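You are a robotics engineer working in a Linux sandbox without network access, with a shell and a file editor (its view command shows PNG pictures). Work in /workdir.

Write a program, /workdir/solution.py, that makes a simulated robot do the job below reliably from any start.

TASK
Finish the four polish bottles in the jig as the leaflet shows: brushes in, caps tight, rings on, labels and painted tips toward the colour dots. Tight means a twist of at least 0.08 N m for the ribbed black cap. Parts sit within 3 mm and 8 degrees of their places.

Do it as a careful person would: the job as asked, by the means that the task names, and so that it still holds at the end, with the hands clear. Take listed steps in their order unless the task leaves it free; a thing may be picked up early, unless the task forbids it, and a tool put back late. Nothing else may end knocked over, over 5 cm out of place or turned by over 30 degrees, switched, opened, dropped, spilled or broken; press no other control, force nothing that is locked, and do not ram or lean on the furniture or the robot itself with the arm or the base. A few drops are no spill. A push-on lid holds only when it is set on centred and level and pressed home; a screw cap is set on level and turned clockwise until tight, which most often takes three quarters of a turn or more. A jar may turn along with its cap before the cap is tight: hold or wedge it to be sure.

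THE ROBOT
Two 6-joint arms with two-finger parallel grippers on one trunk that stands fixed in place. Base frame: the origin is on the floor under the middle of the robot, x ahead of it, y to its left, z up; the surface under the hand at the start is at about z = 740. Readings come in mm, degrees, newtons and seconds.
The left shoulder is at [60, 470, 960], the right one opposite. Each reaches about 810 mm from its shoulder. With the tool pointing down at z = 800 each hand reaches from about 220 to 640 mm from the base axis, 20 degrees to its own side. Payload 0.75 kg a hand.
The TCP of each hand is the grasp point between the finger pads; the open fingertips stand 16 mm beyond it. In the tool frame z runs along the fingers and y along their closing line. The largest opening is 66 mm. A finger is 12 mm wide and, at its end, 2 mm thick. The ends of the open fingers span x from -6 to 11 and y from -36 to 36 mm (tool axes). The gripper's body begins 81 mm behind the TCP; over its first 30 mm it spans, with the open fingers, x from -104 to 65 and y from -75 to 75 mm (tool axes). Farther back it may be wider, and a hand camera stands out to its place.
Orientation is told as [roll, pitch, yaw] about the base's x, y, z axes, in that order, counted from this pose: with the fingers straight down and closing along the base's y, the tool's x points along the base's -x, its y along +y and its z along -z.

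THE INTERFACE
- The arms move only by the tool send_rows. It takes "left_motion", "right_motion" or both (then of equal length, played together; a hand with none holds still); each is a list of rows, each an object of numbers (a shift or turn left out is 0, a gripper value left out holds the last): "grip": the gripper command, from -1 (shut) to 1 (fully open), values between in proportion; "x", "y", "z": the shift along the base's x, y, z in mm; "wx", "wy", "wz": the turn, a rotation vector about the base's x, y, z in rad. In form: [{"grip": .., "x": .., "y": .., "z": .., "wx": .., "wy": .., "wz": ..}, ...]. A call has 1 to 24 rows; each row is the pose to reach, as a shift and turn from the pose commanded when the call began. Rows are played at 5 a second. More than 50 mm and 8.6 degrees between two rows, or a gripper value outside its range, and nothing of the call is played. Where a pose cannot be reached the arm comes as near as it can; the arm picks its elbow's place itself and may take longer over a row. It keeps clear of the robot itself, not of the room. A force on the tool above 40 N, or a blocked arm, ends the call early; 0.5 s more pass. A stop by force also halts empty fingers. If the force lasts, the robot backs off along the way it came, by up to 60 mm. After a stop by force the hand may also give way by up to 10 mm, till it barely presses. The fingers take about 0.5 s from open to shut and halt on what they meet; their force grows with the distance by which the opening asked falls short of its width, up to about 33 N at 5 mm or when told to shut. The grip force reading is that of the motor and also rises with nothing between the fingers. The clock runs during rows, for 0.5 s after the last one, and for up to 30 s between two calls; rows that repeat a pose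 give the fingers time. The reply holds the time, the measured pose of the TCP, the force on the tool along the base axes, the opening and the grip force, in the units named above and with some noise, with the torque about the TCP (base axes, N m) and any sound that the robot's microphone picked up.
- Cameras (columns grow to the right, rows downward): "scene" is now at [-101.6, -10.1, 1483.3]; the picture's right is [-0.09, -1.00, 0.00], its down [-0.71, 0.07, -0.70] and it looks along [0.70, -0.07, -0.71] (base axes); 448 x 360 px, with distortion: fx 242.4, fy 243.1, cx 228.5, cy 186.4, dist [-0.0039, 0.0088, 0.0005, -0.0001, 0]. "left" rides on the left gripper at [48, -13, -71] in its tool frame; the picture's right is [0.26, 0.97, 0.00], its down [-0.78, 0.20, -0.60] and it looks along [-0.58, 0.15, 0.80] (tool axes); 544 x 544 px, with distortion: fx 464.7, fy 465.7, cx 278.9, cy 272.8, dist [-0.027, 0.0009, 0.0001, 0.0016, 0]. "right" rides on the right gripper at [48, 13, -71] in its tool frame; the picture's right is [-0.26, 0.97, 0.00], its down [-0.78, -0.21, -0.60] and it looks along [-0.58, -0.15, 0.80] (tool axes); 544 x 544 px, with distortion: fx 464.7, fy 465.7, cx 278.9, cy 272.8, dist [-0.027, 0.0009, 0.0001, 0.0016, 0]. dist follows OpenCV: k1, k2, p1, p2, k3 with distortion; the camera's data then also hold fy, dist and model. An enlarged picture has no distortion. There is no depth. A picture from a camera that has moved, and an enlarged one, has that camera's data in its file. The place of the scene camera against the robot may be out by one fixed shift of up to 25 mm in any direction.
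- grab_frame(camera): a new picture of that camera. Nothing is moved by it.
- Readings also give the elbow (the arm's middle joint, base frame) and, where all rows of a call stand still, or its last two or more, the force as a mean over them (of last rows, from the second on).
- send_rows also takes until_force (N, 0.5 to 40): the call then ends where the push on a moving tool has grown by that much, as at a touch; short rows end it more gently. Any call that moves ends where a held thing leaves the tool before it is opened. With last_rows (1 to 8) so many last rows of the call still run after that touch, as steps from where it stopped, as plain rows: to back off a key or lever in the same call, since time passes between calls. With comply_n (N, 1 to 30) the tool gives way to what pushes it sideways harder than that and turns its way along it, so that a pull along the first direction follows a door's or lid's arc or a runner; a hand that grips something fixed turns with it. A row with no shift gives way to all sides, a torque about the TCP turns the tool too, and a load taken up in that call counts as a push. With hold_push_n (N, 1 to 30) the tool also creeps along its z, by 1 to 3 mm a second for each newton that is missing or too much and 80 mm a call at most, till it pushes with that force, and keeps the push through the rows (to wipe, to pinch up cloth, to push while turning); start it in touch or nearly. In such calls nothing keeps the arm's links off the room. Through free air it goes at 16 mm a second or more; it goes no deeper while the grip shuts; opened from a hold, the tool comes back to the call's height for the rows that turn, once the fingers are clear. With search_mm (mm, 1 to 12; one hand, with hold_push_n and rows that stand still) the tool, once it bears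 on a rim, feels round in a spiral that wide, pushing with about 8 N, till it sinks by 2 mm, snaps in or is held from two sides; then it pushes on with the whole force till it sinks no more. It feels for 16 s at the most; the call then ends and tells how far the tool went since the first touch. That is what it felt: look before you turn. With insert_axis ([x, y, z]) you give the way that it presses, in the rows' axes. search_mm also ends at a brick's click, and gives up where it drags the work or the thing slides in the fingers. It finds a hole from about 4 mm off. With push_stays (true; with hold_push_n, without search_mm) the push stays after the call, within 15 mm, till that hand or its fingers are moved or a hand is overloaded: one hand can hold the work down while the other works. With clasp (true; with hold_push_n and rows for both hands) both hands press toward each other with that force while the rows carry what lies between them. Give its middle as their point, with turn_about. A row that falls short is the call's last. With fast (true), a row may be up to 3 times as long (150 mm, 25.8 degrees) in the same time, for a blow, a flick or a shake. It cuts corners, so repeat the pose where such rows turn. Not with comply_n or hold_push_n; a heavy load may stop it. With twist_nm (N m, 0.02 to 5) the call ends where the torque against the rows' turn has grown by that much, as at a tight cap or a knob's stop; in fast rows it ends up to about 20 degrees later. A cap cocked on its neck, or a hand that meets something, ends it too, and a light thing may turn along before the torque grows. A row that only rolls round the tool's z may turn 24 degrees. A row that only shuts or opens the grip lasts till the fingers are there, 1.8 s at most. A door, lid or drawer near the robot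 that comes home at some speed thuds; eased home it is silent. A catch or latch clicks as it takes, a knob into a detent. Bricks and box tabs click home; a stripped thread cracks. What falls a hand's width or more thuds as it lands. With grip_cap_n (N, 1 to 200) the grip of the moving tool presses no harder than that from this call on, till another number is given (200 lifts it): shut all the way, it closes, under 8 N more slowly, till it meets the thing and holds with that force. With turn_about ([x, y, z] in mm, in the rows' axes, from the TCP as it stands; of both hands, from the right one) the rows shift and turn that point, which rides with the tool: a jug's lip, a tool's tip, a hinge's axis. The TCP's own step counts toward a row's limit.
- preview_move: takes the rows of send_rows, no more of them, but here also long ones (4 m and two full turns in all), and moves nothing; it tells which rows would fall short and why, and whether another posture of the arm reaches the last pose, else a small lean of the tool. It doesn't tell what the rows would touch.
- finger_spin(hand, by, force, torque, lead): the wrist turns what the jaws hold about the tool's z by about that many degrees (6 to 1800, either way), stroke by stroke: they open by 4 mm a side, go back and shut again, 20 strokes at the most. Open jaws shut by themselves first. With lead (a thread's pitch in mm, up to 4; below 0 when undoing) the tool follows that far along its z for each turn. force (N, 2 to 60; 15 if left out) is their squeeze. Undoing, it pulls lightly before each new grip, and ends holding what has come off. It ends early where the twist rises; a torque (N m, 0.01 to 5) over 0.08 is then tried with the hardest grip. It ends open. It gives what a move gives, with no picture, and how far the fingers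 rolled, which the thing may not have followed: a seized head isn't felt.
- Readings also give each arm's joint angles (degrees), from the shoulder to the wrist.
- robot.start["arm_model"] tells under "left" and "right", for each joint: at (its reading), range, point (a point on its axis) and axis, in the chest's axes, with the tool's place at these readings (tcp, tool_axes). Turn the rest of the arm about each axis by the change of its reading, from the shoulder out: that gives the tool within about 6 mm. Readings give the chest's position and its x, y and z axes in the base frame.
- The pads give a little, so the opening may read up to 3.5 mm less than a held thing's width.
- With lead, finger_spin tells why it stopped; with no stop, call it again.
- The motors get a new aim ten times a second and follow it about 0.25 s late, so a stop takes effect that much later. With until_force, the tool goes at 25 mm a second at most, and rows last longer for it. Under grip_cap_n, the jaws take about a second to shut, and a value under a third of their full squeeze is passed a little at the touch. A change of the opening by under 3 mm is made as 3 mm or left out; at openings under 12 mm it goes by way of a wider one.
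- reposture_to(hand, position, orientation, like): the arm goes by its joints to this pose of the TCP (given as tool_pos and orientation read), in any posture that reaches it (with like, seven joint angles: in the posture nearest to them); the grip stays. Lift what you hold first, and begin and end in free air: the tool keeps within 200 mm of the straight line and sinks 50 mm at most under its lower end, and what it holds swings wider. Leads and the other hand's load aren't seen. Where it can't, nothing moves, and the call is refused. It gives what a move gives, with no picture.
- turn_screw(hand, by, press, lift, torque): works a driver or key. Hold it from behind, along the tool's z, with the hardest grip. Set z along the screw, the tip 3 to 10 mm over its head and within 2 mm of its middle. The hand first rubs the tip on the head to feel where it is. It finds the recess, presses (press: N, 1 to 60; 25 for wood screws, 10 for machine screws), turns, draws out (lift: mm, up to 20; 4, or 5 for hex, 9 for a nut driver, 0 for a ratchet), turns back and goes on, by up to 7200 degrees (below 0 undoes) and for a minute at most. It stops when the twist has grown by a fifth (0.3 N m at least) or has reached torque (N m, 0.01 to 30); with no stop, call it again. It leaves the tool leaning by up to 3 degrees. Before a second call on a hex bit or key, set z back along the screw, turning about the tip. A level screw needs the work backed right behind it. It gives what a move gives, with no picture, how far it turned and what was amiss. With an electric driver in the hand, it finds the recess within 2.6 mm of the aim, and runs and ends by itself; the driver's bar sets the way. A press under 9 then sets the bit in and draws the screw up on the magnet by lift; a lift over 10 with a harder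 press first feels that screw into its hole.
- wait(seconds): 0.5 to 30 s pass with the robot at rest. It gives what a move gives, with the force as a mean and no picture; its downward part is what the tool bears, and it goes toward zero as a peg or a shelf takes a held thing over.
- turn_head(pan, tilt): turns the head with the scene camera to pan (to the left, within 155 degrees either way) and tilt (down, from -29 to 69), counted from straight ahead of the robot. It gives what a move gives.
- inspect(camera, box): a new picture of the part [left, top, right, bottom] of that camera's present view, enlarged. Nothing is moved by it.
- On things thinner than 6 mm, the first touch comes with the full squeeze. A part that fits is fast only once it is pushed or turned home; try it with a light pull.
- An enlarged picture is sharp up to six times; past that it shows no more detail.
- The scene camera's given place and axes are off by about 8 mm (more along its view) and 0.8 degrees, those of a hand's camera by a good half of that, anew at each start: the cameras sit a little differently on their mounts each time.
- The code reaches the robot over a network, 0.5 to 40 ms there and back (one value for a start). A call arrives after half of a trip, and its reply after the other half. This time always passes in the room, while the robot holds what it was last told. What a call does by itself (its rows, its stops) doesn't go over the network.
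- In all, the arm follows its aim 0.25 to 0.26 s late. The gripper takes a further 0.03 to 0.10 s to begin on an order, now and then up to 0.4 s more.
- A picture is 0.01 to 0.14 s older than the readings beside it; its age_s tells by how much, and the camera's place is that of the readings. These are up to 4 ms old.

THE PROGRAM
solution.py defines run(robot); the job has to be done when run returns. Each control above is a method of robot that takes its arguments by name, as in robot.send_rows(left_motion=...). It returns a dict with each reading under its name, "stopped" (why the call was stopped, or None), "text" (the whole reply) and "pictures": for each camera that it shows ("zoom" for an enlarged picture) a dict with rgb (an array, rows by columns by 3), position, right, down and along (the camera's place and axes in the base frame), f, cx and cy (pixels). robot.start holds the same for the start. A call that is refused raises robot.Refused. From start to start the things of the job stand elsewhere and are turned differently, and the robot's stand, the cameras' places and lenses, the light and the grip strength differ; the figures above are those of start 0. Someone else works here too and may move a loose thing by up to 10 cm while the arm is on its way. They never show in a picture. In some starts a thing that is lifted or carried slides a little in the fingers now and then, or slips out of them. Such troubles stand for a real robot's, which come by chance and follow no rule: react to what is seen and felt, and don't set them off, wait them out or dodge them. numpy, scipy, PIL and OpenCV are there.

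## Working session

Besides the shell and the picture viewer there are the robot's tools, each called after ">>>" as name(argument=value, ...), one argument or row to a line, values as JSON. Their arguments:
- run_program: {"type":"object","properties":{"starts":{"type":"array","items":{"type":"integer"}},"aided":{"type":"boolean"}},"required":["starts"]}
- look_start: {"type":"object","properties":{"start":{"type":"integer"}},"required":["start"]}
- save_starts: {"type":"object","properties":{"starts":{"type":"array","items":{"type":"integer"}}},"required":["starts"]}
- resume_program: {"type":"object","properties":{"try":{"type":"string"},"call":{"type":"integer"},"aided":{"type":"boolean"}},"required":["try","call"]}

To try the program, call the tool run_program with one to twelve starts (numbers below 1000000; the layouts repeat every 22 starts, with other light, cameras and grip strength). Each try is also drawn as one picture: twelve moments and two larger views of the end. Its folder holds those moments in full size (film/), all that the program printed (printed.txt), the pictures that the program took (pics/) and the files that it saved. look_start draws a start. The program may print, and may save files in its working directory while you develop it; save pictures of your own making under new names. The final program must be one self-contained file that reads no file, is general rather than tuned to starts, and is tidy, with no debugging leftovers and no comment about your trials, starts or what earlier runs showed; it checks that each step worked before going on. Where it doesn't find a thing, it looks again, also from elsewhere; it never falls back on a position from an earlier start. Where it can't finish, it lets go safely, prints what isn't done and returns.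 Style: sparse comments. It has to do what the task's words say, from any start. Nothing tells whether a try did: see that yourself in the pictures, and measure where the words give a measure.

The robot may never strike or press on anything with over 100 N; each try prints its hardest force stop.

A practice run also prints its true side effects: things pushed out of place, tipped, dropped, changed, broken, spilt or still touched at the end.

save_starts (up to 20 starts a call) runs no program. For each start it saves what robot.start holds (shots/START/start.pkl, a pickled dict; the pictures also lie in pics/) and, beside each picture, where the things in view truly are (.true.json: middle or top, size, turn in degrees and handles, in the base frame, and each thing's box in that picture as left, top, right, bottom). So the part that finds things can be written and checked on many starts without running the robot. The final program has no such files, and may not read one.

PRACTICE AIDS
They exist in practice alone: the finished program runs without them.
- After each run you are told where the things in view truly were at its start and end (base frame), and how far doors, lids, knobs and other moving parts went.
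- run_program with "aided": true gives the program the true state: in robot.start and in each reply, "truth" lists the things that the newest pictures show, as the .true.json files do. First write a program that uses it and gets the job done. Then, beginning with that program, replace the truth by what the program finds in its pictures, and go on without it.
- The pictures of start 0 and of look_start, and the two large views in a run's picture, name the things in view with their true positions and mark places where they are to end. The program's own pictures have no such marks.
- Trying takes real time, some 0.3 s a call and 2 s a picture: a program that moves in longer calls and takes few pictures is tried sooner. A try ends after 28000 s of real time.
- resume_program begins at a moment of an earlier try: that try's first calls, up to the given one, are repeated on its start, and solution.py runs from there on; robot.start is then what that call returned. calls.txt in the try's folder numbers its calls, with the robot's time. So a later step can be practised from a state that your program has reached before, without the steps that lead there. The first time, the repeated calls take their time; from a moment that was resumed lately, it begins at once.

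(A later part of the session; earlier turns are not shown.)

```bash
cd /workdir && ls && ls src && wc -l src/* && cat src/60_job.py
```

```text
build.py
dev
layouts.txt
lg
ln
m1.png
m2.png
mont.py
pics
runs
shots
sm
solution.py
src
src_c3
start0
vw
00_base.py
10_shapes.py
20_vision.py
25_find.py
30_arm.py
40_space.py
45_grasps.py
47_push.py
50_bench.py
60_job.py
   175 src/00_base.py
   187 src/10_shapes.py
   240 src/20_vision.py
   262 src/25_find.py
   319 src/30_arm.py
    92 src/40_space.py
   252 src/45_grasps.py
    89 src/47_push.py
   350 src/50_bench.py
   621 src/60_job.py
  2587 total


# ----------------------------------------------------------------- the job

STEPS = ("bottle", "brush", "cap", "ring")
TIGHT = 0.08
THREAD = 8.0
SHORTFALLS = {"bottle": 4.0, "brush": 4.0, "cap": 9.0, "ring": 32.0}
SNAGS = {"bottle": (0, 0), "brush": (0, 0), "cap": (3, 10), "ring": (12, 41)}
STROKES = {"bottle": POCKET_DEPTH, "brush": 39.0, "cap": 18.0, "ring": 38.0}
ENDS = {"bottle": -24.0, "brush": -26.0, "cap": -18.0, "ring": -5.0}


def lift_of(part):
    """How far a part has to rise before it is free."""
    return 52.0 if part.racked or (part.kind == "ring" and part.at[2] > JIG_TOP + 12) else 25.0


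def leans(part):
    return part.kind == "cap" and 0.2 < abs(part.T[2, 2]) < 0.95


class Job(Bench):
    home = None

    def prepare(self):
        self.find_jig()
        for arm in self.arms:
            self.calibrate(arm, 3)
        self.survey()
        self.home = state_of(self.jig.T)

    def loose(self):
        return [body for body in self.things(self.jig) if getattr(body, "slot", None) is None]

    def bring_jig(self):
        """Draws the jig to where the arms can work upright over it."""
        pulls = 0
        while remoteness(state_of(self.jig.T)) > (20 if pulls else 30) and pulls < 7:
            slots = [slot for slot in range(4) if all(part.slot != slot for part in self.parts)]
            number, slot, end = plan_pull(self.jig.T, slots, self.loose() + [STAND])
            self.pull(self.arms[number], slot, end)
            pulls += 1
        if pulls:
            for arm in self.arms:
                self.calibrate(arm, 3)

    def pull(self, arm, slot, end):
        """Hooks the shut fingers into a pocket and draws it to a point."""
        def hook(at, z):
            out = at - arm.shoulder[:2]
            R = aim(heading(out), np.degrees(np.arcsin(np.clip((norm(out) - 570) / 200, 0, 0.6))))
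            return pose(np.r_[at, z] - R @ (PAD[0], 0, 12), R)

        self.go(arm, arm.joints(hook(apply(self.jig.T, POCKETS[slot])[:2], JIG_TOP + 55)))
        seen = self.sight_jig(arm.look())
        if not seen:
            self.find_jig(self.jig.at[:2])
            return self.calibrate(arm, 2)
        start, top = apply(seen.T, POCKETS[slot])[:2], apply(seen.T, POCKETS[slot])[2]
        arm.set_opening(0, 2)
        arm.line(hook(start, top + 22), 12)
        arm.settle(hook(start, top + 12), within=2)
        arm.line(hook(start, top - 7), 6)
        if arm.miss(hook(start, top - 7))[2] > -6:
            end = end + unit(end - start) * 11
            for at in np.linspace(start, end, int(norm(end - start) / 30) + 2)[1:]:
                step = arm.miss(hook(at, top - 7))
                step[2] = max(0.7 * step[2], min(arm.push() - 8, 0))
                if norm(step[:2]) > 55 or not arm.nudge(step, rows=4):
                    break
            arm.nudge(np.r_[unit(start - end) * 8, 0, 0, 0, 0])
        arm.slack, arm.order = np.zeros(6), arm.nominal(arm.q + sag(arm.q))
        arm.follow(arm.sweep(raised(arm, arm.q, 60)))
        arm.set_opening(66, 0)
        self.find_jig(dragged(state_of(self.jig.T)[None], POCKETS[[slot]], end[None], 95)[-1, 0, :2])

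    def return_jig(self):
        """Pushes the jig back to where it stood."""
        self.find_jig(self.jig.at[:2])
        self.find_boards()
        failed = []
        for _ in range(12):
            before = self.jig.T
            if astray(state_of(before), self.home) < 40:
                return
            push = plan_push(self.arms, before, self.home, self.fixtures + self.loose(), failed)
            if not push:
                break
            self.attempt(self.push, *push)
            self.find_jig(self.jig.at[:2])
            failed = failed + [push[:2]] if norm(gap(self.jig.T, before)) < 5 else []
        if astray(state_of(self.jig.T), self.home) > 85:
            raise Trouble("the jig cannot be pushed to its place")

    def push(self, arm, side, slant, length, touch):
        """Sets the shut fingers down beside the jig and slides it along."""
        def tool(jig, back=0.0, up=0.0):
            return jig @ shifted(touch, Z * up - back * SIDES[side][:3, 0])

        arm.set_opening(0, 1)
        self.go(arm, arm.joints(tool(self.jig.T, BERTH, OVERLOOK)))
        seen = self.sight_jig(arm.look()) or self.sight_jig(self.head.look(self.jig.at, 165))
        if not seen:
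            raise Trouble("the jig has moved")
        start = shifted(self.jig.T, Z * (seen.T[2, 3] - JIG_TOP))
        arm.line(tool(start, BERTH, OVERLOOK - 15), hold=0)
        arm.settle(tool(start, BERTH, OVERLOOK - 22), within=2)
        if arm.line(tool(start, BERTH), 7, free=False) and arm.miss(tool(start, BERTH))[2] > -6:
            track = start @ poses_of(pushed(side, slant, length, length // 4 + 1), 0)
            count = arm.shove([tool(start, 4), *tool(track)])
            self.put_jig(track[max(count - 2, 0)])
            arm.line(shifted(arm.tool(), 3 * Z - BERTH * (self.jig.T @ SIDES[side])[:3, 0]), 6)
        self.lift(arm, OVERLOOK)

    # ---- taking a part

    def spots(self, arm, part):
        """Free places on the table where the arm can change its grasp."""
        places = grid(range(270, 421, 25), np.arange(190, 431, 25) * arm.side, [TABLE + 4])
        places = places[np.abs(norm((places - arm.shoulder)[:, :2]) - 375) < 45]
        free = distances(places, self.obstacles(part), 95, -np.inf)
        free += 40 * (part.grasped > 2) * self.random.random(len(free))
        first = free.argmax()
        second = np.argmax(free - 30 * ramp(norm(places - places[first]), 90, 30))
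        return places[[first, second], :2]

    def goals(self, kind, slot, base=None):
        """The poses in which a part counts as placed."""
        if base is None:
            base = self.jig.T @ pose(BOTTLE_SEATS[slot])
        yaws = heading(self.jig.T[:3, 0]) + around(15 if kind in ("brush", "cap") else 360)
        return np.array([flat(*base[:2, 3], base[2, 3] + SEATS[kind], yaw) for yaw in yaws])

    def placed(self, kind, slot):
        return next((part for part in self.parts if (part.kind, part.slot) == (kind, slot)), None)

    def plan(self, part, slot, direct=True):
        goals = self.goals(part.kind, slot)
        if not part.oriented:
            goals = np.array([quarter(goals[0], k) for k in range(4)])
        for slant in (0, 10, 20):
            moves = [plan_move(arm, part, goals, self.spots(arm, part), self.obstacles(part), lift_of(part), slant,
                               direct and part.oriented)
                     for arm in self.arms if norm(part.at - arm.shoulder) < 800]
            if any(moves):
                return min(filter(None, moves), key=lambda move: move.cost)
        part.located = False
        raise Trouble(f"no way to grasp the {part.kind}")

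    def faces_front(self, view, part, T):
        """Whether nothing in a picture speaks against the label being on the -y side."""
        signs = label_signs(view, T, part.colour, self.things(part))
        return signs[0] > signs[1:].max() - 0.5

    def grasp(self, part, move):
        arm = move.arm
        stand_off = part.T @ move.reach @ STAND_OFF
        wide = room(stand_off[None], hand_points(66), self.obstacles())[0] > 12
        if abs(arm.opening - (66 if wide else move.opening)) > 3:
            arm.set_opening(66 if wide else move.opening, 1)
        self.go(arm, arm.joints(stand_off))
        view = arm.look(part.at, part.shape.radius + 25)
        level = levelled(part.shape, part.T, 2) is not None
        cov = spread(5, 5, 2.5, *[0.7 if level else 4] * 2, 5)
        fit = max((Fit([view] + part.views, part.shape, part.T, cov, self.things(part), reach) for reach in (2.5, 6)),
                  key=lambda fit: fit.score)
        end_on = part.kind == "cap" and abs(unit(view.eye - part.at) @ part.T[:3, 2]) > 0.96
        if not fit.count or fit.scores[0] < (0.35 if end_on or part.kind == "brush" else 0.5):
            part.located = False
            raise Trouble(f"the {part.kind} has moved")
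        part.T = fit.T
        if part.kind == "bottle" and part.oriented and not self.faces_front(view, part, fit.T):
            part.located = part.oriented = False
            raise Trouble("the label is on another side")
        tool = part.T @ move.reach
        if abs(arm.opening - move.opening) > 3:
            arm.set_opening(move.opening, 1)
        arm.line(tool @ pose(Z * -32), 12, hold=0)
        arm.settle(tool @ pose(Z * -26), onward=tool[:3, 2], within=1.2, tries=3)
        part.located, part.views = False, []
        if not arm.line(tool, 6, free=False):
            raise Trouble("the hand met something")
        for _ in range(2):
            miss = arm.miss(tool)
            if abs(miss[2]) > 1.5 or norm(miss[:2]) > 2.5:
                arm.nudge(np.r_[np.clip(miss[:3], -5, 5) * 0.8, 0, 0, 0])
        before = arm.tool()
        arm.set_opening(0, 3)
        if abs(arm.opening - move.width + 1) > 3.5:
            raise Trouble(f"the fingers missed the {part.kind}")
        arm.load, arm.held = part, inv(move.grasp)
        part.grasped += 1
        arm.held[[0, 2], 3] += apply(inv(before), part.at)[[0, 2]] - inv(move.reach)[[0, 2], 3]

    def lift(self, arm, height):
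        up = arm.tool(raised(arm, arm.q, height))
        if not arm.line(up, 8):
            raise Trouble(f"the {arm.name} arm was stopped: {arm.stopped}")

    def sight_load(self, arm, view, tool=None):
        """Measures how the part sits in the fingers, in which it may have slid or swung."""
        def fit_from(step, reach):
            fit = Fit([view], part.shape, tool @ moved(arm.held, step, PAD), cov, (), reach)
            fit.worth = fit.score * (fit.count >= 28) - 0.05 * any(step) - abs(step[4]) / 500
            return fit

        part, tool = arm.load, arm.tool() if tool is None else tool
        axes = block_diag(tool[:3, :3], tool[:3, :3])
        cov = axes @ spread(3, 0.5, 3, 1.5, 6, 1.5) @ axes.T
        steps = [np.r_[0, 0, 0, Y * swing] for swing in range(-77, 78, 7)]
        steps += [np.r_[x, 0, z, 0, 0, 0] for x, z, _ in circle(7, 0, 6)]
        fit = max([fit_from(np.zeros(6), 2)] + [fit_from(step, 4.5) for step in steps], key=lambda fit: fit.worth)
        if fit.worth < (0.6 if part.kind == "brush" else 0.45):
            return None
        arm.held = inv(tool) @ fit.T
        return fit

    def show_load(self, arm):
        """Turns the side of the fingers to the scene camera and measures the load in its picture."""
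        at = np.array([380, 150 * arm.side, 930])
        tools, sight = poses_from(at, POSTURES), unit(self.head.place(None)[:3, 3] - at) @ POSTURES
        costs = strain(arm, tools) - 6 * np.abs(sight[:, 1]) + 10 * ramp(sight[:, 2], -0.35, -0.6)
        self.go(arm, arm.joints(tools[costs.argmin()]))
        view = self.head.look(at, 70)
        hand = Fit([view], fingers(arm.opening), arm.tool(), spread(4, 4, 4, 0.7, 0.7, 0.7), (), 8)
        view.screens = [Body(hand.shape, hand.T)]
        return hand.score > 0.5 and self.sight_load(arm, view, hand.T)

    # ---- putting it down

    def lower(self, arm, T, point, beyond=2.0, press=6.0):
        """Goes down till a little beyond a pose or till it bears on something; tells how far it fell short."""
        for count in range(24):
            miss, push = arm.miss(T, point), arm.push()
            if miss[2] > beyond or push > press or (push > 2 and arm.force[2] > 14):
                break
            step = min(np.clip(-miss[2] / 2, 2.5, 4 + 2 * count), press + 2 - push) + max(-push, 0) / 2
            if not arm.nudge(np.r_[miss[:2] * 0.5 * (push < 3), -step, miss[3:] * 0.3], point, int(step / 3) + 1):
                break
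        return -arm.miss(T, point)[2]

    def let_go(self, arm):
        part = arm.load
        part.T, arm.load = arm.tool() @ arm.held, None
        arm.nudge(np.r_[0, 0, max(arm.push(), 0) + 3, 0, 0, 0])
        arm.set_opening(arm.opening + 13, 2)
        self.lift(arm, 45)

    def easiest(self, arm, targets):
        """That one of the poses to which the held part is brought most easily."""
        tools = targets @ inv(arm.held)
        costs = strain(arm, tools) + np.minimum(strain(arm, tools, HOVER), 20)
        if np.isinf(costs.min(initial=np.inf)):
            raise Trouble(f"the {arm.load.kind} cannot be put there with this grasp")
        costs += 6 * (arm.load.tries > 0) * self.random.random(len(costs))
        best = np.argsort(costs)[:8]
        tight = [crowding(tool, arm.opening - 5, self.obstacles(), Z * 40)[0] for tool in tools[best]]
        return targets[best[np.argmin(costs[best] / 2 + np.minimum(tight, 9))]]

    def set_down(self, arm, target=None):
        part = arm.load
        if target is None:
            spots, R = self.spots(arm, part), (arm.tool() @ arm.held)[:3, :3]
            targets = stages(part, spots)
            if np.isinf(strain(arm, targets @ inv(arm.held)).min()):
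                targets = np.array([resting(part, spot, turn(Z * yaw) @ R) for spot in spots for yaw in around(18)])
            target = self.easiest(arm, targets)
        self.go(arm, arm.joints(shifted(target @ inv(arm.held), Z * 25)))
        self.sight_load(arm, arm.look())
        tool = target @ inv(arm.held)
        arm.line(shifted(tool, Z * 7))
        self.lower(arm, tool, arm.held[:3, 3], 3, 4)
        self.let_go(arm)
        R = frame_with_z(target[:3, 2] * (1, 1, 0) + X / 10, Z) if part.kind == "brush" else target[:3, :3]
        part.T = resting(part, part.at[:2], R)
        part.located = part.oriented and part.kind != "brush"

    def sight_stack(self, view, slot, hiding=()):
        """The pose that a picture gives to the place of a slot's bottle, or None."""
        seen = self.sight_jig(view, hiding)
        if not seen:
            return None
        base = self.placed("bottle", slot)
        if not base:
            return seen.T @ pose(BOTTLE_SEATS[slot])
        others = self.things(base) + list(hiding)
        fit = Fit([view], base.shape, seen.T @ base.seat, spread(1, 1, 0.3, 0.3, 0.3, 2.5), others, 2.5)
        return fit.T if fit.score > 0.5 else seen.T @ base.seat

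    def outlook(self, arm, gate, slot):
        """Joint angles near a pose at which the slot and enough of the jig show past the fingers and their load."""
        own = np.vstack([circle(r, z, 8, POCKETS[slot]) for r, z in ((15, 20), (6, 32), (20, 0))])
        marks = apply(self.jig.T, np.vstack([own] + [mark.points for mark in JIG.marks]))
        shifts = np.vstack([Z * 8] + [circle(r, z, 8) for r, z in ((22, 12), (44, 18), (44, 45), (70, 45))])
< truncated lines 335-343 >
...rgmin()]

    def rock(self, arm, T, point):
        """Keeps a light push on a part that has snagged and works it sideways till it sinks on."""
        back = unit(arm.miss(T, point)[:2])
        aside = back[::-1] * (1, -1)
        for step in (back * 6, aside * 5, aside * -10, aside * 5 - back * 11, back * 5):
            before = arm.miss(T, point)[2]
            arm.nudge(np.r_[step, arm.push() - 5, 0, 0, 0], point, 3)
            if arm.miss(T, point)[2] > before + 2:
                return True
        return False

    def take_aim(self, arm, slot, above):
        """Brings the held part near its place and measures both; tells the tool pose that seats it."""
        part, shown = arm.load, False
        for _ in range(3):
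            held, target = arm.held, self.easiest(arm, self.goals(part.kind, slot))
            self.go(arm, self.outlook(arm, shifted(target @ inv(held), above), slot))
            view = arm.look()
            if not (self.sight_load(arm, view) or shown):
                shown = True
                self.show_load(arm)
            elif norm(gap(arm.held, held)[3:]) < 8:
                load = Body(part.shape, arm.tool() @ arm.held)
                base = self.sight_stack(view, slot, [load])
                if base is None:
                    raise Trouble("the jig has moved")
                goals = self.goals(part.kind, slot, base)
                return goals[np.argmax(goals[:, :3, 0] @ load.T[:3, 0])] @ inv(arm.held)
        raise Trouble(f"the {part.kind} does not stay put in the fingers")

    def leave(self, arm, slot):
        """Lets go of a part that is in its place."""
        arm.load.slot, arm.load.seat = slot, inv(self.jig.T) @ self.goals(arm.load.kind, slot)[0]
        self.let_go(arm)
        self.put_jig(self.jig.T)

    def twirl(self, arm, slot):
        """Turns a ring on its bottle till its tip points the right way."""
        for _ in range(2):
            by = wrap(heading(self.jig.T[:3, 0]) - heading((arm.tool() @ arm.held)[:3, 0]))
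            arm.nudge(np.r_[0, 0, 0, Z * by], arm.held[:3, 3], int(abs(by) / 5) + 1)
        self.leave(arm, slot)

    def insert(self, arm, slot):
        """Lowers the held part into its place and lets it go."""
        kind = arm.load.kind
        above = Z * (STROKES[kind] + 4)
        for count in range(3):
            aside = self.random.choice(circle(1.3, 0, 8)) * (count * arm.load.tries > 0)
            tool = shifted(self.take_aim(arm, slot, above), aside)
            point = apply(arm.held, Z * ENDS[kind])
            arm.line(shifted(tool, above + Z * 10), hold=0)
            arm.settle(shifted(tool, above), point)
            short = self.lower(arm, tool, point)
            for _ in range(3):
                if SNAGS[kind][0] < short < SNAGS[kind][1] and not arm.dropped():
                    self.rock(arm, tool, point)
                    short = self.lower(arm, tool, point)
            if short < SHORTFALLS[kind] or arm.dropped():
                return self.leave(arm, slot)
            arm.line(shifted(tool, above + Z * 10))
        raise Trouble(f"the {kind} does not go in")

    def sight_seated(self, view, part, goal):
        """The fit of a part at its place; a ring may point any way, or hang higher on the cap."""
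        def best(tries, worth):
            return max((Fit([view], part.shape, T, cov, self.things(part), reach) for T, reach in tries), key=worth)

        def spun(*heights):
            return [(goal @ flat(0, 0, up, spin), 3) for up, spin in grid(heights, around(12))]

        cov, plain = spread(1, 1, 3, 3, 3, 12 if part.kind == "ring" else 3), [(goal, 2), (goal, 5)]
        if part.kind != "ring":
            return best(plain, lambda fit: fit.score)
        seated, hanging = (best(tries, lambda fit: fit.evidence) for tries in (plain + spun(0), spun(9, 18, 27)))
        return hanging if hanging.evidence > seated.evidence + 5 else seated

    def confirm(self, part):
        """Looks whether a part sits in its place and faces the right way; if not, it counts as loose again."""
        arm, views, sightings = self.nearer(part.at), [], []
        front = -self.jig.T[None, :3, 1] if part.kind == "bottle" else None
        slant = 10 if part.kind == "ring" else 42  # from the side, a ring's tip blends in with its bottle
        for _ in range(3):
            views.append(self.watch(arm, part, views, front, slant))
            base = self.sight_stack(views[-1], part.slot)
            if base is None:
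                continue
            goal = self.goals(part.kind, part.slot, base)[0]
            fit = self.sight_seated(views[-1], part, goal)
            sightings.append((fit, views[-1]))
            if fit.score < 0.55 or (part.kind != "brush" and (fit.count < 18 or fit.cov[5, 5] > 2)):
                continue
            off = gap(fit.T, goal)
            if part.kind == "ring" and abs(off[5]) > 3:
                break
            facing = part.kind != "bottle" or (abs(off[5]) < 4 and self.faces_front(views[-1], part, fit.T))
            if facing and norm(off[:3]) < 2.3 and norm(off[3:5]) < 6:
                part.done = True
                return
        if not sightings:
            raise Trouble("the jig has moved")
        fit, view = max(sightings, key=lambda sighting: sighting[0].evidence)
        if fit.score < 0.55 or part.kind == "brush":
            self.doubt(part)
        level = levelled(part.shape, fit.T, 5)
        part.slot, part.T, part.views = None, fit.T if level is None else level, [view]
        part.located = part.oriented = part.kind == "ring"
        raise Trouble(f"the {part.kind} does not sit right")

    def doubt(self, part):
        """Looks elsewhere for a part that does not show in its place. If it is not found, it gets another check."""
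        self.parts.remove(part)
        self.lost, part.tries, known = part.at[:2], part.tries + 1, list(self.parts)
        self.survey(part.kind)
        for other in [other for other in self.parts if other not in known and not other.racked]:
            self.attempt(self.locate, other)
        (self.parts if self.missing(part.kind) and part.tries < 3 else self.doubted).append(part)
        raise Trouble(f"the {part.kind} does not show in its place")

    # ---- screwing the caps down

    def sight_cap(self, view, cap):
        """The place of a cap's bottle in a picture and the pose of the cap, which may be cocked."""
        base = self.sight_stack(view, cap.slot)
        if base is None:
            raise Trouble("the jig has moved")
        at = base[:3, 3]
        guesses = [pose(at + Z * height) for height in (31, 38)]
        guesses += [moved(pose(at + Z * (39 + lean / 4)), np.r_[0, 0, 0, axis], at + Z * (21 + lean / 4))
                    for lean in (11, 21, 31) for axis in circle(lean, 0, 3 + lean // 2)]
        fits = [Fit([view], CAP, T, spread(1, 1, 3, 4, 4, 1), self.things(cap), 3) for T in guesses]
        fit = max(fits, key=lambda fit: fit.score - angle(fit.T[:3, 2], Z) / 250)
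        if fit.score < 0.45:
            self.doubt(cap)
        return at, fit.T

    def grip_cap(self, arm, at, roll):
        """Rolls the open fingers back and shuts them on the cap."""
        arm.set_opening(36, 2)
        arm.roll(roll - arm.q[5])
        arm.nudge(np.r_[(at - apply(arm.tool(), Z * 8)) * 0.7, 0, 0, 0])
        arm.set_opening(0, 3)
        if abs(arm.opening - 19) > 3:
            raise Trouble("the fingers missed the cap")

    def stroke(self, arm, idle):
        """Turns the cap till the wrist's range ends or the twist rises; tells the second highest rise."""
        rises = []
        while arm.q[5] < (160 if rises else 140) and len(rises) < 7:
            if not arm.roll(6 if rises else 16, sink=0 if rises else 0.15):
                raise Trouble(f"the {arm.name} arm was stopped: {arm.stopped}")
            rise = arm.twist - np.median(idle)
            if rises or rise > 1.3 * TIGHT:
                rises.append(rise)
            else:
                idle.append(arm.twist)
        return sorted(rises + [0.0, 0.0])[-2]

    def screw(self, arm, at):
        """Straightens the cap with two pinches and turns it till the fingers slide on it; tells the twist."""
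        idle, twists = [], [0.0]
        for _ in range(5):
            arm.roll(6)
            idle.append(arm.twist)
        for roll in (20, -70):
            self.grip_cap(arm, at, roll)
        for _ in range(7):
            self.grip_cap(arm, at, -158)
            twists.append(self.stroke(arm, idle))
            if max(twists) > 2 * TIGHT or np.sum(np.array(twists) > TIGHT) == 3:
                break
        arm.set_opening(36, 2)
        return max(twists)

    def tighten(self, cap):
        arm = self.nearer(cap.at)
        axes = aim(heading(cap.at - arm.shoulder), 0, 30 * cap.tries)
        arm.set_opening(66, 1)
        self.go(arm, arm.joints(pose(cap.at + Z * 58, axes)))
        base, seen = self.sight_cap(arm.look(), cap)
        at, cocked = base + Z * 41, angle(seen[:3, 2], Z) > 12
        if cocked:
            axes = turn(Z * wrap(heading(seen[:3, 2]) - heading(axes[:, 1]), 180)) @ axes
            arm.line(pose(at + Z * 50, axes))
        arm.settle(pose(at + Z * 38, axes), Z * 8, within=1.0)
        if not arm.line(pose(at + Z * 8, axes), 6, free=False):
            raise Trouble("the hand met something")
        if cocked:
            arm.set_opening(22, 3)
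        twist = self.screw(arm, at)
        self.lift(arm, 50)
        base, seen = self.sight_cap(self.watch(arm, cap), cap)
        if twist < 1.5 * TIGHT or seen[2, 3] - base[2] > 34:
            raise Trouble("the cap is not tight")
        cap.done, cap.seat = True, shifted(cap.seat, -Z * THREAD)
        self.put_jig(self.jig.T)

    # ---- the whole job

    def fetch(self, kind, slot):
        """A loose part for a slot; if none is known, it is looked for."""
        tone = shape_of(kind, slot).tone
        for look in (None, self.survey, self.search, self.reconsider):
            if look:
                look(kind)
            loose = [part for part in self.parts if (part.kind, part.colour, part.slot) == (kind, tone, None)]
            if loose:
                return min(loose, key=lambda part: (part.tries, norm(part.at - self.nearer(part.at).shoulder)))
        self.parts += [part for part in self.doubted if (part.kind, part.slot) == (kind, slot)][-1:]
        raise Trouble(f"no {kind} is in sight")

    def advance(self, kind, slot):
        """Does the next thing that brings a part to its place."""
        part = self.placed(kind, slot)
        if part:
            return self.tighten(part) if kind == "cap" else self.confirm(part)
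        arm = next((arm for arm in self.arms if arm.load), None)
        if arm:
            arm.load.tries += 1
            if arm.load.oriented and arm.load.tries % 3:
                return self.insert(arm, slot)
            arm.load.oriented = False
            return self.set_down(arm)
        part = self.fetch(kind, slot)
        part.tries += 1
        if not part.located:
            self.locate(part)
        move = self.plan(part, slot)
        seated = kind == "ring" and move.final and norm(part.at - move.target[:3, 3]) < 8
        if seated:
            move.reach, move.grasp = shifted(move.reach, Z * 2.5), shifted(move.grasp, Z * 2.5)
        self.grasp(part, move)
        part.tries = 0
        if seated:
            return self.twirl(move.arm, slot)
        self.lift(move.arm, lift_of(part))
        return self.insert(move.arm, slot) if move.final else self.set_down(move.arm, move.target)

    def secure(self, cap):
        """Moves a cap that leans on the rack to the bare table, before a jog can make it roll away."""
        self.locate(cap)
        if leans(cap):
            move = self.plan(cap, 0, direct=False)
            self.grasp(cap, move)
            self.lift(move.arm, lift_of(cap))
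            self.set_down(move.arm, move.target)

    def recover(self):
        """Gets the hands free and up, and finds the jig and what has slipped out."""
        fallen = []
        for arm in self.arms:
            if arm.dropped():
                self.lost = (arm.tool() @ arm.held)[:2, 3]
                fallen.append(arm.load.kind)
                self.parts.remove(arm.load)
                arm.load = None
            if not arm.load and 3 < arm.opening < 56 and arm.grip < -0.9:
                arm.set_opening(arm.opening + 10)
            if arm.tool()[2, 3] < TABLE + 110:
                arm.line(arm.tool(raised(arm, arm.q, 55)))
        before = self.jig.T
        self.find_jig(self.jig.at[:2])
        for kind in fallen:
            self.survey(kind)
        if norm(gap(self.jig.T, before)) > 15 and not any(arm.load for arm in self.arms):
            self.bring_jig()

    def attempt(self, action, *arguments):
        try:
            action(*arguments)
            return True
        except (Trouble, ValueError) as trouble:
            self.trouble = trouble
            return False

    def finished(self, kind, slot):
        return getattr(self.placed(kind, slot), "done", False)

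    def work(self):
        for action in (self.prepare, self.bring_jig):
            if not any(self.attempt(action) for _ in range(4)):
                return
        for cap in list(filter(leans, self.parts)):
            if not self.attempt(self.secure, cap):
                self.attempt(self.recover)
                self.empty_hands()
        slots = list(range(4))
        for kind in STEPS:
            tries, slot = dict.fromkeys(slots, 0), None
            while pending := [slot for slot in slots if not self.finished(kind, slot) and tries[slot] < 24]:
                if slot not in pending or not (self.placed(kind, slot) or any(arm.load for arm in self.arms)):
                    slot = min(pending, key=lambda slot: tries[slot] // 3)
                tries[slot] += 1
                if not self.attempt(self.advance, kind, slot):
                    tries[slot] += 1
                    any(self.attempt(self.recover) for _ in range(3))
            self.empty_hands()
            slots = [slot for slot in slots if self.finished(kind, slot)]

    def empty_hands(self):
        for arm in self.arms:
            for _ in range(3):
                if arm.load and not self.attempt(self.set_down, arm):
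                    self.attempt(self.recover)


def run(robot):
    job = Job(robot)
    job.work()
    job.empty_hands()
    returned = job.home is None or any(job.attempt(job.return_jig) for _ in range(3))
    for arm in job.arms:
        job.attempt(job.park, arm)
    undone = [f"{kind} of the {colour} place" for kind in STEPS for slot, colour in enumerate(COLOURS)
              if not job.finished(kind, slot)] + ["putting the jig back"] * (not returned)
    print(f"Not done ({job.trouble}): {', '.join(undone)}." if undone else "All four bottles are finished.")
```

```bash
cd /workdir && cat src/47_push.py && cat src/30_arm.py
```

```text
# ---------------------------------------------------- pushing the jig back

SIDES = np.array([flat(x, 33 * side, 0, -90 * side) for x in (-135, -72, 0, 72, 135) for side in (-1, 1)]
                 + [flat(150 * side, 0, 0, 90 + 90 * side) for side in (-1, 1)])
PUSHES = np.int32(grid(range(len(SIDES)), (-15, 0, 15), (12, 25, 45, 70, 100)))
STACK = np.vstack([shape.surface + Z * up for shape, up in ((bottle(None), 0), (ring(None), 17), (CAP, 30))])
ROW = fixture((-122, 122), (-34, 17), (JIG_TOP, JIG_TOP + 56))
LEDGE = fixture((-200, 170), (-700, 700), (700, 850))
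SHUT = Solid(np.vstack([finger(side, 0) for side in (-1, 1)]))
BERTH, OVERLOOK = 10.0, 75.0


def poses_of(states, z=JIG_TOP):
    return np.array([flat(x, y, z, np.degrees(yaw)) for x, y, yaw in states])


def slid(states, shifts):
    """States of the jig after shifts in its own frame."""
    return np.concatenate([plane(states, shifts[..., None, :2])[..., 0, :], states[..., 2:] + shifts[..., 2:]], -1)


def astray(states, home):
    """How far the jig is from its own place, in percent of the allowed 50 mm and 30 degrees."""
    return 100 * np.hypot(norm(states[..., :2] - home[:2]) / 50, wrap(np.degrees(states[..., 2] - home[2])) / 30)


def pushed(side, slant, length, count=9, spin_radius=95):
    """The shifts, in its own frame, through which the jig slides under a push of steady direction on a side."""
    at, force = SIDES[side][:3, 3], turn(Z * slant) @ SIDES[side][:3, 0]
    spin = np.cross(at, force) / spin_radius ** 2
    runs = np.linspace(0, length / norm(force + np.cross(spin, at)), count)
    shifts = [turn(np.degrees(spin * run / 2)) @ force * run * np.sinc(spin[2] * run / 2 / np.pi) for run in runs]
    return np.array(shifts) + np.outer(runs, spin)


@functools.cache
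def touches(side):
    """Tool poses in the jig's frame at which the shut fingers touch a side, clear of the bottles; and their costs."""
    axes = POSTURES[(POSTURES[:, 0, 2] > -0.05) & (POSTURES[:, 2, 2] < -0.6)]
    points = carried(poses_from(0 * Z, axes), finger_points(0))
    rise = -15 - points[..., 2].min(1)
    foremost = np.where(points[..., 2] + rise[:, None] < 1, points[..., 0], -np.inf).argmax(1)
    tools = SIDES[side] @ poses_from(np.c_[-points[np.arange(len(axes)), foremost, :2], rise], axes)
    stacks = np.vstack([STACK + seat for seat in BOTTLE_SEATS if norm(seat - SIDES[side][:3, 3]) < 90])
    spare = np.minimum([SHUT.distance(apply(inv(tool), stacks)).min() for tool in tools],
                       room(shifted(tools, Z * JIG_TOP), HAND_BODY, [ROW]) - 6)
    tools, spare = tools[spare > 6], spare[spare > 6]
    marks = carried(np.linalg.inv(shifted(tools, Z * OVERLOOK)), np.vstack([mark.points for mark in JIG.marks]))
    shown = (angle(marks - LENS, np.array([-0.6, 0, 0.8])) < 29) & (angle(marks - LENS, np.array([-0.8, 0, 0.6])) > 20)
    return tools, 10 * ramp(spare, 22, 6) + 3 * ramp(shown.sum(1), 90, 20)


def handling(arms, states, side, bodies, every=1):
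    """How awkward it is to touch a side, by arm, state of the jig and way of touching; infinite if it cannot be."""
    jigs, (tools, costs) = poses_of(states), touches(side)
    tools = jigs[:, None] @ shifted(tools[::every], -BERTH * SIDES[side][:3, 0])
    return np.array([hemmed(tools, costs[::every] + strain(arm, tools, OVERLOOK), bodies + [LEDGE],
                            hand_points(0)[::every]) for arm in arms])


def plan_push(arms, T, home, bodies, failed):
    """The first of the pushes that bring the jig home: arm, side, slant, length and the tool's pose on the jig."""
    clearance, shifts = clearance_from(bodies), np.array([pushed(*push) for push in PUSHES])
    states, spent, firsts, best = state_of(T)[None], np.zeros(1), [None], (astray(state_of(T), home), None)
    for _ in range(5):
        ease = np.array([handling(arms, states, side, bodies, 3).min((0, 2)) for side in range(len(SIDES))])
        push, parent = np.nonzero(np.isfinite(ease[PUSHES[:, 0]]))
        tracks = slid(states[parent, None], shifts[push])
        wanted = np.minimum(clearance(states), 13)[parent, None] + PUSHES[push, 2:] * np.linspace(0, 0.25, 9)
        squeeze = np.maximum(wanted - clearance(tracks), 0).max(1)
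        spent = spent[parent] + 4 + 0.02 * PUSHES[push, 2] + 0.1 * np.abs(PUSHES[push, 1]) + 3 * squeeze
        left, options = astray(tracks[:, -1], home), []
        for i in cheapest(tracks[:, -1], spent + left + 2 * ease[PUSHES[push, 0], parent], 50):
            side = PUSHES[push[i], 0]
            costs = handling(arms, tracks[i, ::4], side, bodies).max(1)
            costs[[(arm, side) in failed and not firsts[parent[i]] for arm in arms]] = np.inf
            number, way = np.unravel_index(costs.argmin(), costs.shape)
            if np.isfinite(costs.min()):
                first = firsts[parent[i]] or (arms[number], *PUSHES[push[i]], touches(side)[0][way])
                options.append((spent[i] + 2 * costs.min() + left[i], tracks[i, -1], left[i], first))
        options = sorted(options, key=lambda option: option[0])[:20]
        if not options:
            break
        totals, states, left, firsts = zip(*options)
        states, spent = np.array(states), np.subtract(totals, left)
        best = min(best, (totals[0], firsts[0]), key=lambda option: option[0])
    return best[1]


# ------------------------------------------------------- cameras and arms

def picture_pose(picture):
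    axes = np.array([picture[name] for name in ("right", "down", "along")], float).T
    return pose(picture["position"], Rotation.from_matrix(axes).as_matrix())


class Camera:
    """Subclasses tell where it is, given the errors found so far."""

    def __init__(self, robot, name, sigmas):
        self.robot, self.name, self.sigmas = robot, name, np.array(sigmas, float)
        self.errors, self.cov = np.zeros(len(sigmas)), np.diag(self.sigmas ** 2)
        self.lens = robot.start["pictures"][name]
        self.size = np.array(self.lens["rgb"].shape[1::-1])
        self.balance, self.q = white_balance(self.lens["rgb"]), None

    def screens(self):
        return []

    def pixel(self, point):
        p = apply(inv(self.place(self.q)), point)
        return self.lens["f"] * p[..., :2] / np.maximum(p[..., 2:], 1) + (self.lens["cx"], self.lens["cy"])

    def look(self, at=None, span=None):
        """The whole view, or the part of it that shows a ball of that radius."""
        corner, size = np.zeros(2), self.size
        if at is not None:
            depth = max(apply(inv(self.place(self.q)), at)[2], 1)
            size = self.size * np.clip(2 * span * self.lens["f"] / depth / self.size.min(), 1 / 6, 1)
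            corner = np.clip(self.pixel(at) - size / 2, 0, self.size - size)
        box = [int(v) for v in np.round(np.r_[corner, corner + size])]
        picture = self.robot.inspect(camera=self.name, box=box)["pictures"]["zoom"]
        view = View(picture["rgb"] * self.balance, picture["f"], (picture["cx"], picture["cy"]),
                    self.place(self.q), self.screens(), self.slop)
        view.camera, view.q = self, self.q
        return view

    def doubt(self, q, about):
        """Covariance of the pose that a thing at that place seems to have."""
        J = self.jacobian(q, about)
        return J @ self.cov @ J.T + self.jitter(q, about)

    def jitter(self, q, about):
        J = np.hstack([slides(np.eye(3)), screws(np.eye(3), self.place(q)[:3, 3], about)])
        return J @ spread(0.4, 0.4, 0.4, *[self.wobble] * 3) @ J.T


class Head(Camera):
    wobble, slop = 0.02, 4.0

    def __init__(self, robot):
        super().__init__(robot, "scene", [15, 15, 15, 0.8, 0.8, 0.8])
        self.given = picture_pose(self.lens)

    def place(self, q):
        return moved(self.given, self.errors)

    def jacobian(self, q, about):
        return np.hstack([slides(np.eye(3)), screws(np.eye(3), self.place(q)[:3, 3], about)])


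PAD = np.array([3.4, 0.0, 12.0])
LENS = np.array([48.05, 0.0, -70.95])
FRICTION = np.array([0.27, 0.68, 0.42, 0.12, 0.15, 0.27])
RUN_UP = np.array([0.4, 1.2, 0.6, 1.0, 1.2, 0.8])
GIVE = np.array([0.75, 0.16, 0.15, 0.75, 0.35, 0.0])


def sag(q):
    """How far the command has to lead each joint to bear the arm's weight."""
    T, places, axes = chain(q)
    links = ((1, 0.8, places[2] / 2), (2, 0.7, (places[2] + places[3]) / 2),
             (5, 0.9, places[3] + 90 * T[:3, 2] - 5 * T[:3, 0]))
    lean = np.cross(Z, axes)
    return GIVE * 9.81e-3 * sum(mass * np.sum((centre - places) * lean, 1) * (np.arange(6) <= last)
                                for last, mass, centre in links)


def yielding(q):
    """For each newton on the fingertips, by how many degrees the joints give way and by how many millimetres the tips."""
    T, places, axes = chain(q)
    levers = np.cross(axes, apply(T, PAD) - places)
    turns = GIVE[:, None] * levers / 1000
    return turns, levers.T @ np.radians(turns)


class Arm(Camera):
    """Its errors: six joint offsets, a shift of the shoulder, a step of the camera on its mount."""
    wobble, slop = 0.15, 1.5

    def __init__(self, robot, name):
        super().__init__(robot, name, [1.5, 1.5, 1.5, 3, 3, 3, 6, 6, 4, 4, 4, 4, 0.5, 0.5, 0.5])
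        self.side = 1 if name == "left" else -1
        self.shoulder = np.array([60.0, 470.0 * self.side, 960.0])
        self.read(robot.start)
        self.slack, self.grip, self.sighted = np.zeros(6), 1.0, False
        self.load = self.held = None
        self.order, self.spindle = self.lead(self.q), 0 * Z
        axes = self.nominal(self.q)[:3, :3].T @ picture_pose(self.lens)[:3, :3]
        self.given = pose(LENS - Y * 12.72 * self.side, axes)

    def read(self, reply):
        R = Rotation.from_euler("xyz", reply[self.name + "_orientation"], degrees=True).as_matrix() @ DOWN
        q = joints_for(pose(np.array(reply[self.name + "_tool_pos"]) - self.shoulder, R))
        told = np.array(reply[self.name + "_joint angles"])[[0, 1, 3, 4, 5, 6]]
        told = told * ((-1, 1, 1, -1, 1, -1) if self.side > 0 else 1)
        self.q = q if np.all(np.abs(q - told) < 1.5) else told
        self.opening = reply[self.name + "_opening"]
        self.force, self.twist = reply[self.name + "_contact_force"], reply[self.name + "_moment"][2]
        self.stopped = reply.get("stopped")

    def nominal(self, q):
        return shifted(chain(q)[0], self.shoulder)

    def lead(self, q):
        return self.nominal(q + sag(q) + FRICTION * self.slack)

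    def tool(self, q=None):
        return shifted(self.nominal((self.q if q is None else q) + self.errors[:6]), self.errors[6:9])

    def joints(self, T):
        """NaN where out of reach, or where the elbow would swing out to the side, toward the wall."""
        q = joints_for(shifted(T, -self.shoulder - self.errors[6:9])) - self.errors[:6]
        swing, lean = np.radians(q[..., :1]), np.radians(q[..., 1:2])
        outward = self.side * np.sin(swing) * (UPPER_ARM[0] * np.cos(lean) + UPPER_ARM[2] * np.sin(lean))
        return np.where(outward < 55, q, np.nan)

    def mount(self):
        return moved(self.given, self.errors[9:])

    def place(self, q):
        return self.tool(q) @ self.mount()

    def jacobian(self, q, about):
        T, places, axes = chain(q + self.errors[:6])
        return np.hstack([screws(axes, places + self.shoulder + self.errors[6:9], about), slides(np.eye(3)),
                          slides(T[:3, :3].T), screws(T[:3, :3].T, self.place(q)[:3, 3], about)])

    def screens(self):
        return [Body(fingers(self.opening), self.tool())]

    def dropped(self):
        return self.load is not None and self.opening < 3

    def play(self, orders, grips=None, **options):
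        """Sends commanded poses, split up as far as the limits on rows ask."""
        rows, last = [], self.order
        for i, order in enumerate(orders):
            step = gap(order, last)
            count = int(max(norm(step[:3]) / 48, norm(step[3:]) / 8.3)) + 1
            rows += [(moved(last, step * k / count), self.grip if grips is None else grips[i])
                     for k in range(1, count + 1)]
            last = order
        for first in range(0, len(rows), 24):
            batch = rows[first:first + 24]
            steps = [gap(order, self.order) * np.r_[1, 1, 1, [np.pi / 180] * 3] for order, _ in batch]
            motion = [dict(zip(("x", "y", "z", "wx", "wy", "wz", "grip"), map(float, (*step, grip))))
                      for step, (_, grip) in zip(steps, batch)]
            try:
                self.read(self.robot.send_rows(**{self.name + "_motion": motion}, **options))
            except self.robot.Refused as refusal:
                raise Trouble(f"a move was refused: {refusal}")
            self.order, self.grip = batch[-1]
            if self.stopped:
                self.slack = np.zeros(6)
                self.order, self.spindle = self.lead(self.q), 0.1 * Z
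                return False
        return True

    def anchor(self):
        """Reckons the commanded pose anew after a free move; the spindle averages what these tell of its z axis."""
        order = self.lead(self.q)
        self.order, self.spindle = order, 0.95 * order[:3, :3].T @ self.order[:3, :3] @ self.spindle + Z

    def follow(self, path, free=True, hold=1, **options):
        """Runs through joint angles, leading each joint by its friction and its sag."""
        orders, last = [], self.q
        for q in path:
            slack = np.where(np.abs(q - last) > 0.02, np.sign(q - last), self.slack)
            reverses, self.slack = any(slack[:3] != self.slack[:3]), slack
            orders += [self.lead(last)] * (reverses and not orders) + [self.lead(q)]
            last = q
        done = self.play(orders + orders[-1:] * hold, **options)
        if self.dropped():
            raise Trouble(f"the {self.load.kind} has slipped out")
        if free and done:
            self.anchor()
        return done

    def line(self, T, pace=8.0, **options):
        """Moves the tool straight to a pose, by that many millimetres a row."""
        start = self.tool()
        step = gap(T, start)
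        shares = np.linspace(0, 1, int(max(norm(step[:3]) / pace, norm(step[3:]) / 5)) + 2)[1:]
        path = self.joints(np.array([moved(start, step * share) for share in shares]))
        path = path[np.isfinite(path).all(1)]
        if len(path) < 0.6 * len(shares):
            raise Trouble("out of reach")
        return self.follow(path, **options)

    def miss(self, T, point=PAD):
        return gap(T, self.tool(), apply(self.tool(), point))

    def push(self):
        """By how many millimetres the command lies lower than the last free move has needed."""
        return self.lead(self.q)[2, 3] - self.order[2, 3]

    def nudge(self, step, point=PAD, rows=1):
        about = apply(self.order, point)
        return self.play([moved(self.order, step * (k + 1) / rows, about) for k in range(rows)])

    def shove(self, poses):
        """Creeps through poses with the force that it takes, a little upward so as not to jam; tells how many it met."""
        force, last = np.zeros(2), self.q
        for count, T in enumerate(poses):
            q = self.joints(T)
            if not within_limits(q):
                return count
            self.slack, last = np.where(np.abs(q - last) > 0.02, np.sign(q - last), self.slack), q
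            turns, shifts = yielding(q)
            for _ in range(8):
                order = self.lead(q + turns @ np.r_[force, 0.15 * norm(force)])
                if norm(force) > 20 or not self.nudge(gap(order, self.order), 0 * Z, 3) or self.miss(T)[2] < -6:
                    return count
                force += 0.5 * np.linalg.solve(shifts[:2, :2], self.miss(T)[:2])
                if norm(self.miss(T)[:2]) < 3.5:
                    break
        return len(poses)

    def roll(self, by, pace=8.0, sink=0.0, **options):
        """Turns the last joint alone; clockwise from above for a hand that points down."""
        step = np.r_[-Z * sink, self.order[:3, :3] @ unit(self.spindle) * by]
        count = int(abs(by) / pace + 0.99)
        return self.play([moved(self.order, step * (k + 1) / count) for k in range(count)], **options)

    def settle(self, T, point=PAD, onward=-Z, within=0.6, tries=5):
        """Runs up to a pose, each joint from the side on which it will go on, till friction leaves little miss."""
        trend = self.joints(shifted(T, onward * 15)) - self.joints(T)
        self.slack, mark = np.where(trend < -0.05, -1.0, 1.0), T
        for count in range(tries):
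            q = self.joints(mark)
            if not np.isfinite(q).all():
                raise Trouble("out of reach")
            lags = [RUN_UP + 2 * FRICTION] * 2 + [RUN_UP * k for k in (0.6, 0.3, 0, 0)]
            if not self.play([self.lead(q - self.slack * lag) for lag in lags]):
                raise Trouble("the hand met something")
            miss = self.miss(T, point)
            if norm(np.cross(miss[:3], onward)) < within * (1 + 0.15 * count) and norm(miss[:3]) < 2.5:
                break
            mark = moved(mark, miss * (0.6, 0.6, 0.6, 0.3, 0.3, 0.3), apply(mark, point))
        self.anchor()

    def sweep(self, *corners, pace=40.0):
        """Joint angles along a path through the corners, easing in and out."""
        corners = np.array([self.q, *corners])
        lengths = np.max(np.abs(np.diff(corners, axis=0)) * (10, 10, 7, 5, 5, 5), 1) + 1e-6
        run = np.r_[0, np.cumsum(lengths)]
        count = int(run[-1] / pace + 2)
        pace_of = np.minimum(1, np.minimum(np.arange(count) + 1, count - np.arange(count) - 0.6) / 2.5)
        at = np.cumsum(pace_of) / pace_of.sum() * run[-1]
        return np.stack([np.interp(at, run, corners[:, j]) for j in range(6)], 1)

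    def set_opening(self, opening, hold=3, **options):
        self.play([self.order] * (1 + hold), [np.clip(opening / 33 - 1, -1, 1)] * (1 + hold), **options)


class Calibration:
    """Finds the errors of arms and cameras from pictures of the fingers and of flat things."""

    def __init__(self, cameras):
        self.cameras, self.sightings, self.places, self.marks = cameras, [], [], {}

    def mark(self, body):
        """From now on the body counts as a landmark that lies at a new place."""
        self.marks[body] = len(self.places)
        self.places.append(body.T)

    def add(self, view, fit, body=None):
        """Takes in a fit of a landmark or, with none given, of the fingers."""
        rough = 0.8 if fit.shape.name == "board" else 0.15
        cov = np.linalg.inv(fit.info + np.eye(6) * 1e-4) + spread(rough, rough, rough, 0.1, 0.1, 0.1)
        seen = inv(view.T) @ fit.T
        self.sightings.append((view.camera, view.q, seen, cov, self.marks.get(body)))
        self.solve()
        view.renew()
        fit.T = view.T @ seen
        if body:
            body.T = self.places[self.marks[body]]

    def solve(self):
        ends = np.cumsum([0] + [len(camera.errors) for camera in self.cameras])
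        spans = {camera: slice(a, b) for camera, a, b in zip(self.cameras, ends, ends[1:])}
        sigmas = np.concatenate([camera.sigmas for camera in self.cameras] + [[1e3] * 3] * len(self.places))
        level = np.eye(6)[:, [0, 1, 5]]
        for _ in range(3):
            H = np.diag(sigmas ** -2.0)
            g = H @ np.concatenate([camera.errors for camera in self.cameras] + [np.zeros(3)] * len(self.places))
            for camera, q, seen, cov, index in self.sightings:
                seen = camera.place(q) @ seen
                about = seen[:3, 3]
                J = np.zeros((6, len(sigmas)))
                J[:, spans[camera]] = camera.jacobian(q, about)
                if index is None:
                    J[:, spans[camera]][:, :9] = 0
                    miss = -gap(camera.tool(q), seen)
                else:
                    J[:, ends[-1] + 3 * index:][:, :3] = -level
                    miss, cov = -gap(self.places[index], seen), cov + camera.jitter(q, about)
                W = np.linalg.inv(cov)
                W /= np.sqrt(1 + miss @ W @ miss / 12)
                H += J.T @ W @ J
                g += J.T @ W @ miss
            step = -np.linalg.solve(H, g)
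            for camera, span in spans.items():
                camera.errors, camera.cov = camera.errors + step[span], np.linalg.inv(H[span, span])
            self.places = [moved(T, level @ d) for T, d in zip(self.places, step[ends[-1]:].reshape(-1, 3))]
```

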